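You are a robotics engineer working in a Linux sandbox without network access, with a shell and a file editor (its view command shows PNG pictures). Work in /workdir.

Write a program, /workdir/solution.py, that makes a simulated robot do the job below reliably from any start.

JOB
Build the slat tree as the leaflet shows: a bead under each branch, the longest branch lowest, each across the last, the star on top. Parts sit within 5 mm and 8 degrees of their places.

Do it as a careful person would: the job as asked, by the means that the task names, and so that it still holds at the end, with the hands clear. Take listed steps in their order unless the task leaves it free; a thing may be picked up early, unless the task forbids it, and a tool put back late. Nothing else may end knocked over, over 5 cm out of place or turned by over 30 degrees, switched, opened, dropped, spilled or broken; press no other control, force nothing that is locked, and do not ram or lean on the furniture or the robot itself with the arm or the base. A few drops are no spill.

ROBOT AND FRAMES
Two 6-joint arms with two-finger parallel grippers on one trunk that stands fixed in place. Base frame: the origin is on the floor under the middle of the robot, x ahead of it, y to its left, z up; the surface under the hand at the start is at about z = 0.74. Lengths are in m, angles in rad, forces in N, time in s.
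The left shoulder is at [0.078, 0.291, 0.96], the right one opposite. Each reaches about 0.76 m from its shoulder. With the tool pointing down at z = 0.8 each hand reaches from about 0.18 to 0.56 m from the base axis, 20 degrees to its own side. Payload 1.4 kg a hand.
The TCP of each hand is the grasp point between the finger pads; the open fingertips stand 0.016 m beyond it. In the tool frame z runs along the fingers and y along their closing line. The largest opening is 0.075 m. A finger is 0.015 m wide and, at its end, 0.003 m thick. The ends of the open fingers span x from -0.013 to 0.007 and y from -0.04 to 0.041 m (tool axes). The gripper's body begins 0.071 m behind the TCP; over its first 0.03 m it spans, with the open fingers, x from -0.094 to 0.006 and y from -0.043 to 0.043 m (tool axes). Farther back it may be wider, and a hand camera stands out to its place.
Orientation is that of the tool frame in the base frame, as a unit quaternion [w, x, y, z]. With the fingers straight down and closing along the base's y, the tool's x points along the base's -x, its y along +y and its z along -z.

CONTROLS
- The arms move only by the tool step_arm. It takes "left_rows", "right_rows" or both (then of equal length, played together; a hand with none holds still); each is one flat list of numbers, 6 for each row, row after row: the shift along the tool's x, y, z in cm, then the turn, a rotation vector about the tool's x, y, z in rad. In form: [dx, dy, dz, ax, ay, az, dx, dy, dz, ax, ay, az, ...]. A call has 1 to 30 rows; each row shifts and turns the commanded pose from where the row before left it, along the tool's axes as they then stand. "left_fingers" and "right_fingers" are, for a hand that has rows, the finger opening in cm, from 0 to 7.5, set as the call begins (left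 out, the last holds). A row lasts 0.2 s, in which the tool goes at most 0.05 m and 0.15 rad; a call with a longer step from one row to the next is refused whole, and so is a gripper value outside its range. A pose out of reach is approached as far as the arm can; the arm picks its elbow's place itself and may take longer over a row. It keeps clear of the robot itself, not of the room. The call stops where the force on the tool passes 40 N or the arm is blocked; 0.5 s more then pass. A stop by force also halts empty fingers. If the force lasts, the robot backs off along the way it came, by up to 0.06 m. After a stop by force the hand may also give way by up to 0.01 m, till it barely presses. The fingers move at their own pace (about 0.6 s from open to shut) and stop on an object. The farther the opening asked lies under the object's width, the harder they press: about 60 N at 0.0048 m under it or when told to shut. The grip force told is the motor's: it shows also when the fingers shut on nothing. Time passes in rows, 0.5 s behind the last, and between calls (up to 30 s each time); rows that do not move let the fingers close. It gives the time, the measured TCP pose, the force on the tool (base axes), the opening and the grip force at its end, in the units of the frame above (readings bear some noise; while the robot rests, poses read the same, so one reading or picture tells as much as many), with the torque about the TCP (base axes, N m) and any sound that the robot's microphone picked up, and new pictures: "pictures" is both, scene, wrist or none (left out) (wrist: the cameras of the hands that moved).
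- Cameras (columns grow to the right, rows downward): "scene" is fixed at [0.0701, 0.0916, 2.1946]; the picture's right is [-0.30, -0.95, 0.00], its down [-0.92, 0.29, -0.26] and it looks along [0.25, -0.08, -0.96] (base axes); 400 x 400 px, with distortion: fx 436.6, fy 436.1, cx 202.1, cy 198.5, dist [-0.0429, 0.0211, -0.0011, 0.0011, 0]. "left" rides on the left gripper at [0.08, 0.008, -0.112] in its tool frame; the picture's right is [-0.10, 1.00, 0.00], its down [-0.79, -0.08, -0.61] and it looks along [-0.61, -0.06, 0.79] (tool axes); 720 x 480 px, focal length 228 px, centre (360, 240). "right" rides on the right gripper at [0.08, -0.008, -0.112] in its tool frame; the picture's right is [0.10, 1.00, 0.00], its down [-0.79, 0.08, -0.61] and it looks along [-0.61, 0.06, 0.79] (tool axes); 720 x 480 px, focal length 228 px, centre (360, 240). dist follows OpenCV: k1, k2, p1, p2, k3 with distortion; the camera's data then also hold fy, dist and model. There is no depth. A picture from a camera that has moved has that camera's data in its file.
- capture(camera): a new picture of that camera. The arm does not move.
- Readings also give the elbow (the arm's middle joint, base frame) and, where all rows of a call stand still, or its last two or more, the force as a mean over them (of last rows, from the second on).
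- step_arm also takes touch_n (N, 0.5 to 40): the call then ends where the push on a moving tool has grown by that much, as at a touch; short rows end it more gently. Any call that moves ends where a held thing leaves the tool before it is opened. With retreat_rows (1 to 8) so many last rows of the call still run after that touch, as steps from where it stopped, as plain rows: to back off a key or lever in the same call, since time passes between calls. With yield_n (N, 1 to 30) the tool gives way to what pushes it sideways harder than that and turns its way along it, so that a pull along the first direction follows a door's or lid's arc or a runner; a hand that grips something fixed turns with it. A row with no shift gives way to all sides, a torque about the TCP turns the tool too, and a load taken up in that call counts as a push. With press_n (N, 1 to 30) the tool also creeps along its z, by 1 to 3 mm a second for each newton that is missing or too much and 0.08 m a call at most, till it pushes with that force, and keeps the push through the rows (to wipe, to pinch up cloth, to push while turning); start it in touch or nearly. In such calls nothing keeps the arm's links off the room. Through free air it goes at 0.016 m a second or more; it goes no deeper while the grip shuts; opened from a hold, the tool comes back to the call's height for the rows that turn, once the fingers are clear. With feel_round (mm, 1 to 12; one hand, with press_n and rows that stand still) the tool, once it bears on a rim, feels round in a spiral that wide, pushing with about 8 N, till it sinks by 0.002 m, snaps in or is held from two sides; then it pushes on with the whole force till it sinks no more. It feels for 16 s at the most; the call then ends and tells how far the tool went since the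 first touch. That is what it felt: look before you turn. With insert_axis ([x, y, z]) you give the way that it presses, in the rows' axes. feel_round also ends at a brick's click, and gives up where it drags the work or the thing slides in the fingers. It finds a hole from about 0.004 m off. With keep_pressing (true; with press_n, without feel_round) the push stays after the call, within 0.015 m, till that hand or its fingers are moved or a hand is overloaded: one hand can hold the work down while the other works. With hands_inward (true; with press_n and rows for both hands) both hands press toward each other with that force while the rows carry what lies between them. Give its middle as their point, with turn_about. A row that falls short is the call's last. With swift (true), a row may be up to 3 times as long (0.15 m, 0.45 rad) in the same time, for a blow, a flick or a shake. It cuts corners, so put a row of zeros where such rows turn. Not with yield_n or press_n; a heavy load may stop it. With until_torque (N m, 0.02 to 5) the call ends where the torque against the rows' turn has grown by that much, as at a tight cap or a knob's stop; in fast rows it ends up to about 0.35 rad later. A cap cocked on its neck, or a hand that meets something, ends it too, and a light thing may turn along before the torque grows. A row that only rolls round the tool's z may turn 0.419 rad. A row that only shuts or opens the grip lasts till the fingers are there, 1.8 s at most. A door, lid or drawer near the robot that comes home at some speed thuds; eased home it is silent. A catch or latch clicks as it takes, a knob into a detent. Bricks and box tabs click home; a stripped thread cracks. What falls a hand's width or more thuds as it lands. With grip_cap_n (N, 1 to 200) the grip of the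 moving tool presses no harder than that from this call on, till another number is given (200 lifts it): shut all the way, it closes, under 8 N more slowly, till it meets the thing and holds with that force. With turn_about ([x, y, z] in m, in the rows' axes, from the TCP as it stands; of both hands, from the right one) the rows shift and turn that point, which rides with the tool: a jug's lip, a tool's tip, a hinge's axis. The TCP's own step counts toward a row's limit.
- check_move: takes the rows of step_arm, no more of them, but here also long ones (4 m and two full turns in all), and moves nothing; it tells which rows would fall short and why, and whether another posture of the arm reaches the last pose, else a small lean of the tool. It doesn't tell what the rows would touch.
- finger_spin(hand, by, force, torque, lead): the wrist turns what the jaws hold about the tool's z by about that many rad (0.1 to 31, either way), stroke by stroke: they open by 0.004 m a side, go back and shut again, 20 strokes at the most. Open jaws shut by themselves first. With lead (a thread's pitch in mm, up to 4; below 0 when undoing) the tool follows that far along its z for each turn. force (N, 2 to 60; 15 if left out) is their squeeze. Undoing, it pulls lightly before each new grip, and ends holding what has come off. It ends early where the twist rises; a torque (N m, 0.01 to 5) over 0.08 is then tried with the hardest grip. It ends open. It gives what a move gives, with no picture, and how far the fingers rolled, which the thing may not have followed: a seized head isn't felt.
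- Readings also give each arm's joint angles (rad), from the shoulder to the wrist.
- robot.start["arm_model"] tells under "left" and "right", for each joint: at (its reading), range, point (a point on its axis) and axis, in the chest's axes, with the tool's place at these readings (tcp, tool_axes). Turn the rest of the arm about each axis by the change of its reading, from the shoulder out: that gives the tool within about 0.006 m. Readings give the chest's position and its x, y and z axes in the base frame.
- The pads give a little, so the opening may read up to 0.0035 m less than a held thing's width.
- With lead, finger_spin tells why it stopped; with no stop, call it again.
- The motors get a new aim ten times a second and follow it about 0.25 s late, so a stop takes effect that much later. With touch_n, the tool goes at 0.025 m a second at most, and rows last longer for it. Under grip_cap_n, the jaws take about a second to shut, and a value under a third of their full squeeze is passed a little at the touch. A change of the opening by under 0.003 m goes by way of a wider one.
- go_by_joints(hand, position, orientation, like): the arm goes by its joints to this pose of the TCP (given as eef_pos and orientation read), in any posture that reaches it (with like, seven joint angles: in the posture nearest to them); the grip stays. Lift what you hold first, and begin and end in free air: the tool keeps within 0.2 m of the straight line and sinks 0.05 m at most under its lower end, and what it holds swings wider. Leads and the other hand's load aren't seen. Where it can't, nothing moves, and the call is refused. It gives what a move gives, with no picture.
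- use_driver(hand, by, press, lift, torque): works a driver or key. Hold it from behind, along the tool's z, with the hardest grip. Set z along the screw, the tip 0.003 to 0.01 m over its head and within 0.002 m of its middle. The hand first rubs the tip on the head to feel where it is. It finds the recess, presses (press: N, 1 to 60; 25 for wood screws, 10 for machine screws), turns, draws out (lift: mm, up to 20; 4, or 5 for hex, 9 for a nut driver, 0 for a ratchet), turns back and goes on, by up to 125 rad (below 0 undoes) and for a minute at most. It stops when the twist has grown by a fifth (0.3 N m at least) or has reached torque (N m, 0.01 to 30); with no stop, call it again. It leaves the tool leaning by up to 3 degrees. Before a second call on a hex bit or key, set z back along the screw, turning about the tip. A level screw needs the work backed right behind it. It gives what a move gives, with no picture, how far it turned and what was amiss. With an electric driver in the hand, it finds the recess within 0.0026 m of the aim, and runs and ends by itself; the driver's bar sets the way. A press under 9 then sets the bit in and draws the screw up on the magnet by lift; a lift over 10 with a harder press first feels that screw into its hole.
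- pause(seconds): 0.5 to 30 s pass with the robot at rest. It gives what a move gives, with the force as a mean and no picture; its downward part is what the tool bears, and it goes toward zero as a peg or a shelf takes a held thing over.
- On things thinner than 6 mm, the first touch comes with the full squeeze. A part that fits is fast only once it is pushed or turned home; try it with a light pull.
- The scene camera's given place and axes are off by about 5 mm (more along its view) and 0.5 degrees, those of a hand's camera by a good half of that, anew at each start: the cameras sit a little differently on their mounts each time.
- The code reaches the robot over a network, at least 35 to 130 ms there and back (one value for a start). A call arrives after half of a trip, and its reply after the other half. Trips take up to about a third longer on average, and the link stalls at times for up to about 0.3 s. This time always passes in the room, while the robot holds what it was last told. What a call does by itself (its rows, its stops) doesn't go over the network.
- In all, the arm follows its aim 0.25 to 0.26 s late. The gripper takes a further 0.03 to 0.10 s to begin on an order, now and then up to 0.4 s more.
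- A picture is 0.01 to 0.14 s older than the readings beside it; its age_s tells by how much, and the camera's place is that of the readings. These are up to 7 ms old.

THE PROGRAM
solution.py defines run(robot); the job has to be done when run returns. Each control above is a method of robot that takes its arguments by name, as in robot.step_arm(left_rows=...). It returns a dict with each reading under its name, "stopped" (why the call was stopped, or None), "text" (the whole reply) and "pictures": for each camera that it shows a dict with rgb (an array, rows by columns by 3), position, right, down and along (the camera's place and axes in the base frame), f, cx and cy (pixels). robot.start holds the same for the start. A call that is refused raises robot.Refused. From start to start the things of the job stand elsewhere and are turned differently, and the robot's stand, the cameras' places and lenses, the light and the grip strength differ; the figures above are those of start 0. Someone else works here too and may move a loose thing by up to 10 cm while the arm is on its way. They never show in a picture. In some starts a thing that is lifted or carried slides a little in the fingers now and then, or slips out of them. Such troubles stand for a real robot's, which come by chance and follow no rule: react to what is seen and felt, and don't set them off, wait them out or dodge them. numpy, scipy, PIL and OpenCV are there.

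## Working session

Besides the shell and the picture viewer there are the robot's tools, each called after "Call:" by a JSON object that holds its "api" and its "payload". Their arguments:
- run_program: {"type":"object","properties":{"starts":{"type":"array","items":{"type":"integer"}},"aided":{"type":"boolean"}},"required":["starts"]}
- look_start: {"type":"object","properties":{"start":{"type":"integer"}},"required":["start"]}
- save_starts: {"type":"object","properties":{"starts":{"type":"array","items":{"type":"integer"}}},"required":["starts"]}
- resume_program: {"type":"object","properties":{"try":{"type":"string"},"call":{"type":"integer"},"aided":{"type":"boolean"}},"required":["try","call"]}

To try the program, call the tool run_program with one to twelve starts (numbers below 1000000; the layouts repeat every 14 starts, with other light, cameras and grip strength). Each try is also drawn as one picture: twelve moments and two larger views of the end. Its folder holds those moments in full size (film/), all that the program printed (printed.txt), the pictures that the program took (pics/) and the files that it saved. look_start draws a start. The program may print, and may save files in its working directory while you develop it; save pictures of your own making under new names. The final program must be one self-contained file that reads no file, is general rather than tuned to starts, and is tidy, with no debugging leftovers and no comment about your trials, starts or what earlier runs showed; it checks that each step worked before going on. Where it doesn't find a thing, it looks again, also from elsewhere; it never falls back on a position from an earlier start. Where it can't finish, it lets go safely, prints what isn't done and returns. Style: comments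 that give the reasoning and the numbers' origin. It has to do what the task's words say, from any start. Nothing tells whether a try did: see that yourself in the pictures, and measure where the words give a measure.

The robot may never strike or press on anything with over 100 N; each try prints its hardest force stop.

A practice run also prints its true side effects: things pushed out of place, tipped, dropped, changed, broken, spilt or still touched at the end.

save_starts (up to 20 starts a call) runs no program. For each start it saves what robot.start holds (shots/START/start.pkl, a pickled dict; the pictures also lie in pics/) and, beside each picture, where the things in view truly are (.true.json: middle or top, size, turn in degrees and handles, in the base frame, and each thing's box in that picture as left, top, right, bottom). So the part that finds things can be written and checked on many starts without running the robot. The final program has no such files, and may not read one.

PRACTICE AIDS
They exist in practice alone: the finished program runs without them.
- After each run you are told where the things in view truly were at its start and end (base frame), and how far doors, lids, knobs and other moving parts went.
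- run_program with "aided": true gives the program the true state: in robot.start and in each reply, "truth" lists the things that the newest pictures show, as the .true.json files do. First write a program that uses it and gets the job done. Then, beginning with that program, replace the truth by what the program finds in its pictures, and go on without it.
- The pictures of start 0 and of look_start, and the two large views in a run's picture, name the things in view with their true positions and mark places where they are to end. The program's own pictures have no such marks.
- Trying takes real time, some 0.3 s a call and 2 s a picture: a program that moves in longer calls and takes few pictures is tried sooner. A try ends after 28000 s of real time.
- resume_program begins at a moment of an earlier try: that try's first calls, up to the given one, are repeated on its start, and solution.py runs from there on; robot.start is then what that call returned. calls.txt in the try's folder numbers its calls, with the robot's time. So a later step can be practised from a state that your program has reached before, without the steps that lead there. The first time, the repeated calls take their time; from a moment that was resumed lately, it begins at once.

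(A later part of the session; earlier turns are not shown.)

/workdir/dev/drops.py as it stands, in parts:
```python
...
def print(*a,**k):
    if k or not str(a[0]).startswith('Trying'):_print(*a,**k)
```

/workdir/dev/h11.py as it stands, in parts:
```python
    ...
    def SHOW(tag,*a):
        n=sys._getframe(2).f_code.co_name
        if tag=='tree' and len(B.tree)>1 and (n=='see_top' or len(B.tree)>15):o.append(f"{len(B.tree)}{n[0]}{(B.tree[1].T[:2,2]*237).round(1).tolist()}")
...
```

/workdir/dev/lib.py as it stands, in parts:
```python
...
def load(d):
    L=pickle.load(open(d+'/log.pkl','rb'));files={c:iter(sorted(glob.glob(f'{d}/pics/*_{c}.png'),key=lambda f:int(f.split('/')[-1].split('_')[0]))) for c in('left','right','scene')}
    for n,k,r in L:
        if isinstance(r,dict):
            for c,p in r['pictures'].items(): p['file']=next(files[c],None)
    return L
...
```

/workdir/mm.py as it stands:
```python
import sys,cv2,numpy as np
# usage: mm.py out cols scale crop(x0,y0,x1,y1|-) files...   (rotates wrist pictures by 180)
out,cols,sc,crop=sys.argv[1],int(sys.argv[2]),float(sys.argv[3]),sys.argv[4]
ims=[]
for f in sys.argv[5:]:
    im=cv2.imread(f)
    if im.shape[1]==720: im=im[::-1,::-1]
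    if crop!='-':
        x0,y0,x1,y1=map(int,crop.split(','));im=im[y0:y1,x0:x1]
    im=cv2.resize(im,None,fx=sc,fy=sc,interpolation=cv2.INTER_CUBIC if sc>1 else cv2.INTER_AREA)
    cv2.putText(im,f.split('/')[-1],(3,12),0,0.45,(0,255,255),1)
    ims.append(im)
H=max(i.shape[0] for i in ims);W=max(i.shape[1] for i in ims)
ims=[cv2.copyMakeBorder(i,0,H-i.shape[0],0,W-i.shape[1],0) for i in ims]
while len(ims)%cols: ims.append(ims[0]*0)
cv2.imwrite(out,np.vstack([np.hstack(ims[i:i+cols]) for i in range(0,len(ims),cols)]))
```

View /workdir/runs/043_start93/film.png

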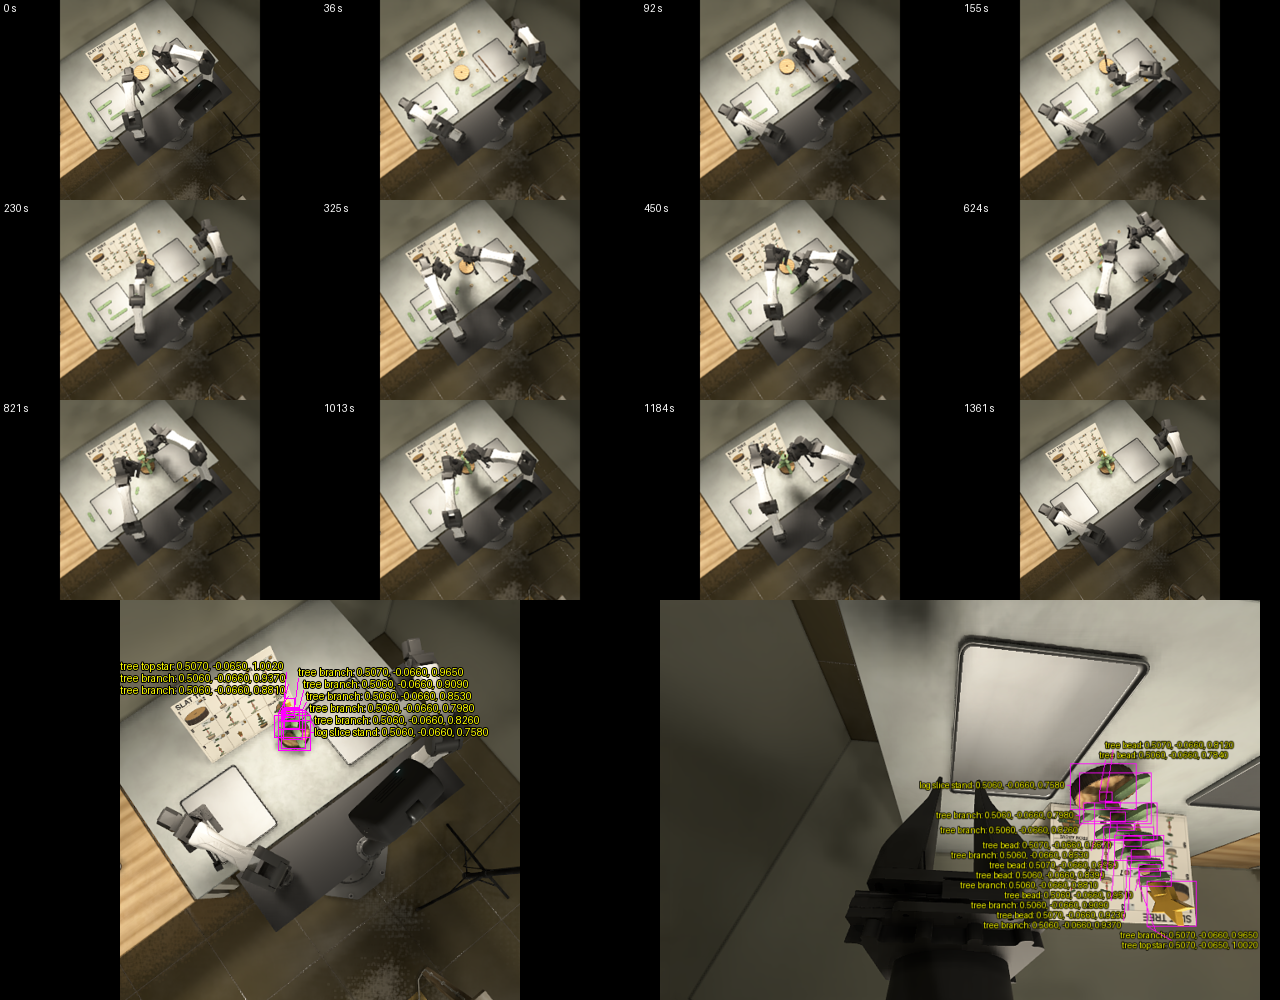

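```bash
cd /workdir; P=runs/043_start95/pics; python3 mm.py /tmp/a.png 2 1 - $(ls $P/*.png | tail -4); cmp solution.py runs/043_start95/solution.py && echo same; cat runs/043_*/printed.txt | sort | uniq -c
```

```text
same
     12 The tree is built.
      1 Trying again: the 114 mm branch has slipped out
      2 Trying again: the 136 mm branch did not go on
      1 Trying again: the 70 mm branch is no longer where it was
      1 Trying again: the bead did not go on
      1 Trying again: the bead is no longer where it was
      1 Trying again: the left hand stopped in row 9 (left hand): the held thing left the tool; the commanded pose is now the measured one
      1 Trying again: the right hand stopped in row 7 (right hand): the held thing left the tool; the commanded pose is now the measured one
```

View /tmp/a.png

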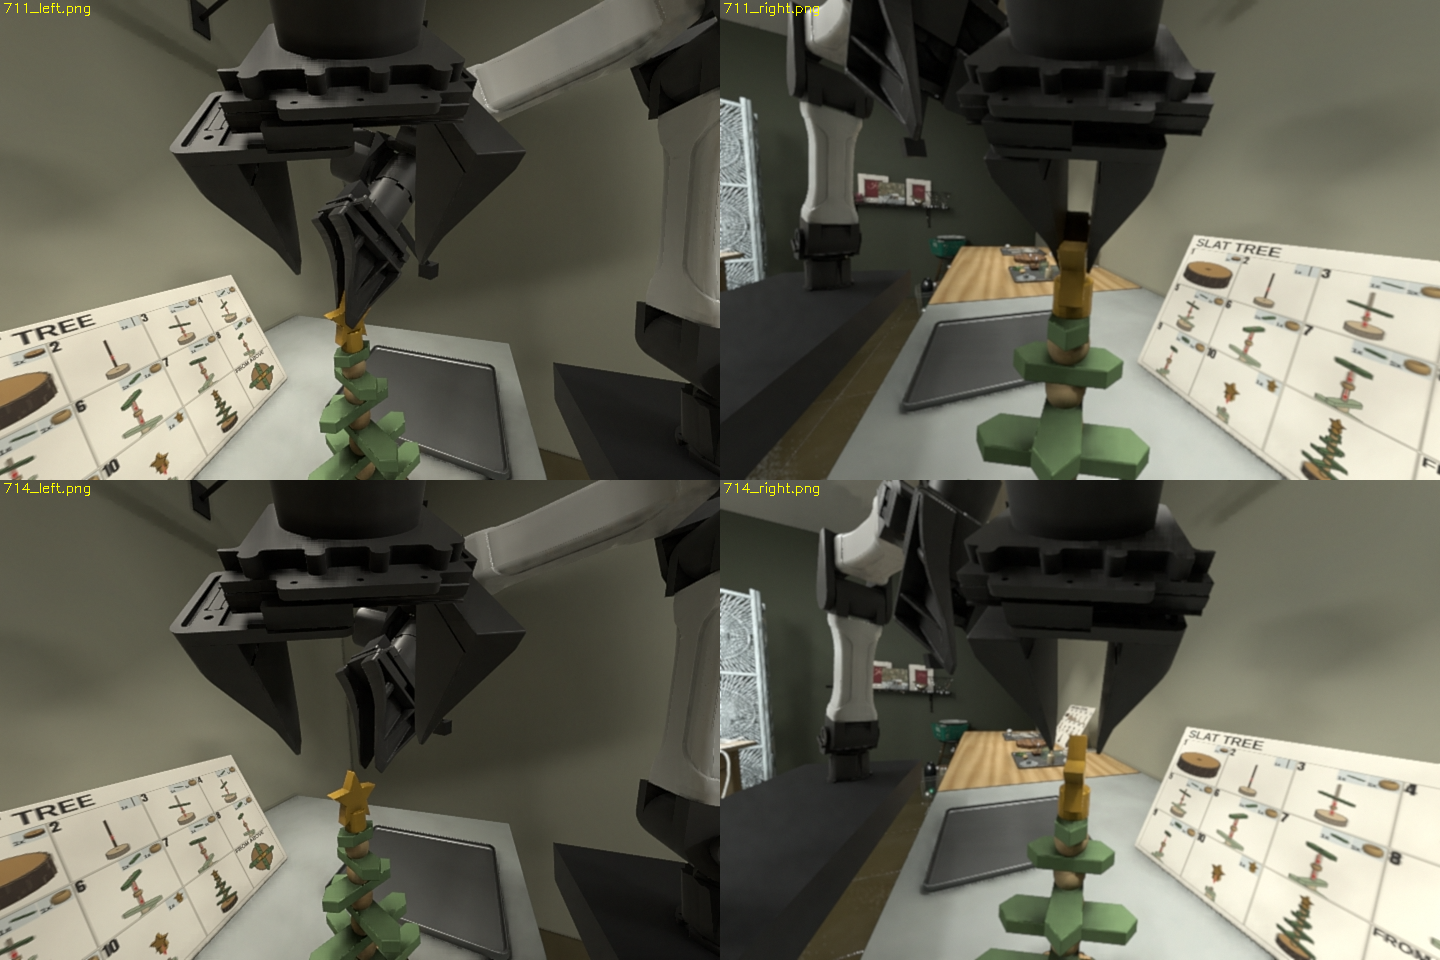

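```bash
cd /workdir; python3 - <<'EOF'
import json,glob,numpy as np
F=sorted(glob.glob('/workdir/runs/043_start93/pics/0[3-6]*.json'))
for f in F[:16]: print(f[-16:],json.load(open(f))['position'])
EOF
P=runs/043_start93/pics; python3 mm.py /tmp/a.png 4 0.5 - $(ls $P/0[3-6]*.png | sed -n 2,13p); P=runs/043_start95/pics; python3 mm.py /tmp/b.png 3 0.65 - $(ls $P/1[0-6]*.png | awk 'NR%8==0' | head -6)
```

```text
cs/031_left.json [0.2561, 0.3602, 1.0635]
s/031_right.json [0.2556, -0.3612, 1.0622]
cs/034_left.json [0.4644, 0.1202, 0.9381]
cs/036_left.json [0.4548, 0.167, 0.9927]
cs/039_left.json [0.513, 0.0323, 0.9755]
cs/040_left.json [0.513, 0.0323, 0.9754]
s/040_right.json [0.2549, -0.361, 1.0622]
s/044_right.json [0.4855, -0.1792, 0.9361]
s/048_right.json [0.3677, -0.2085, 0.9299]
s/055_right.json [0.3677, -0.208, 0.9289]
cs/062_left.json [0.4612, 0.173, 0.9217]
s/062_right.json [0.3582, -0.0733, 0.8706]
cs/064_left.json [0.4613, 0.173, 0.9217]
s/064_right.json [0.3568, -0.0697, 0.8587]
cs/067_left.json [0.4613, 0.173, 0.9217]
s/067_right.json [0.3567, -0.0679, 0.8625]
```

View /tmp/a.png

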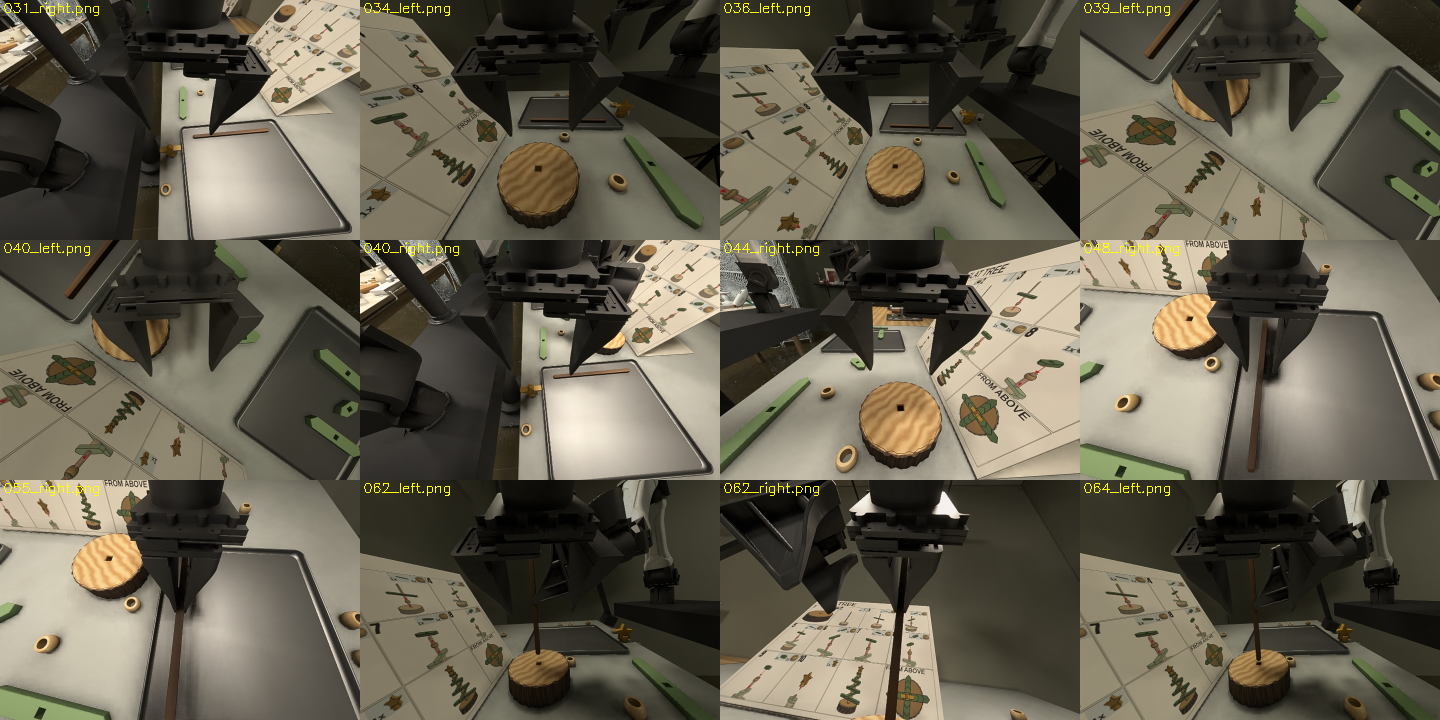

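View /tmp/b.png

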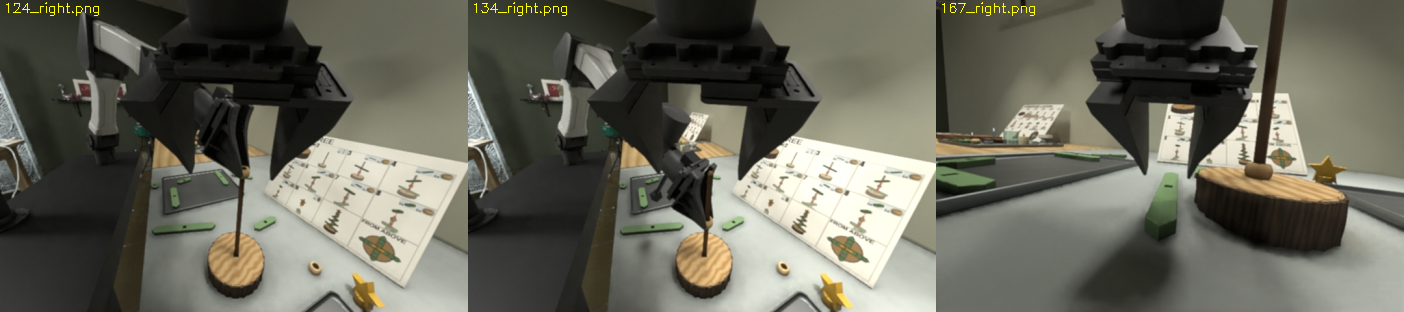

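```bash
cd /workdir; cmp solution.py runs/043_start100/solution.py && python3 -m py_compile solution.py && echo "solution.py is the tested file"; grep -c "LOG\|SHOW\|pickle\|truth" solution.py
```

```text
solution.py is the tested file
0
```

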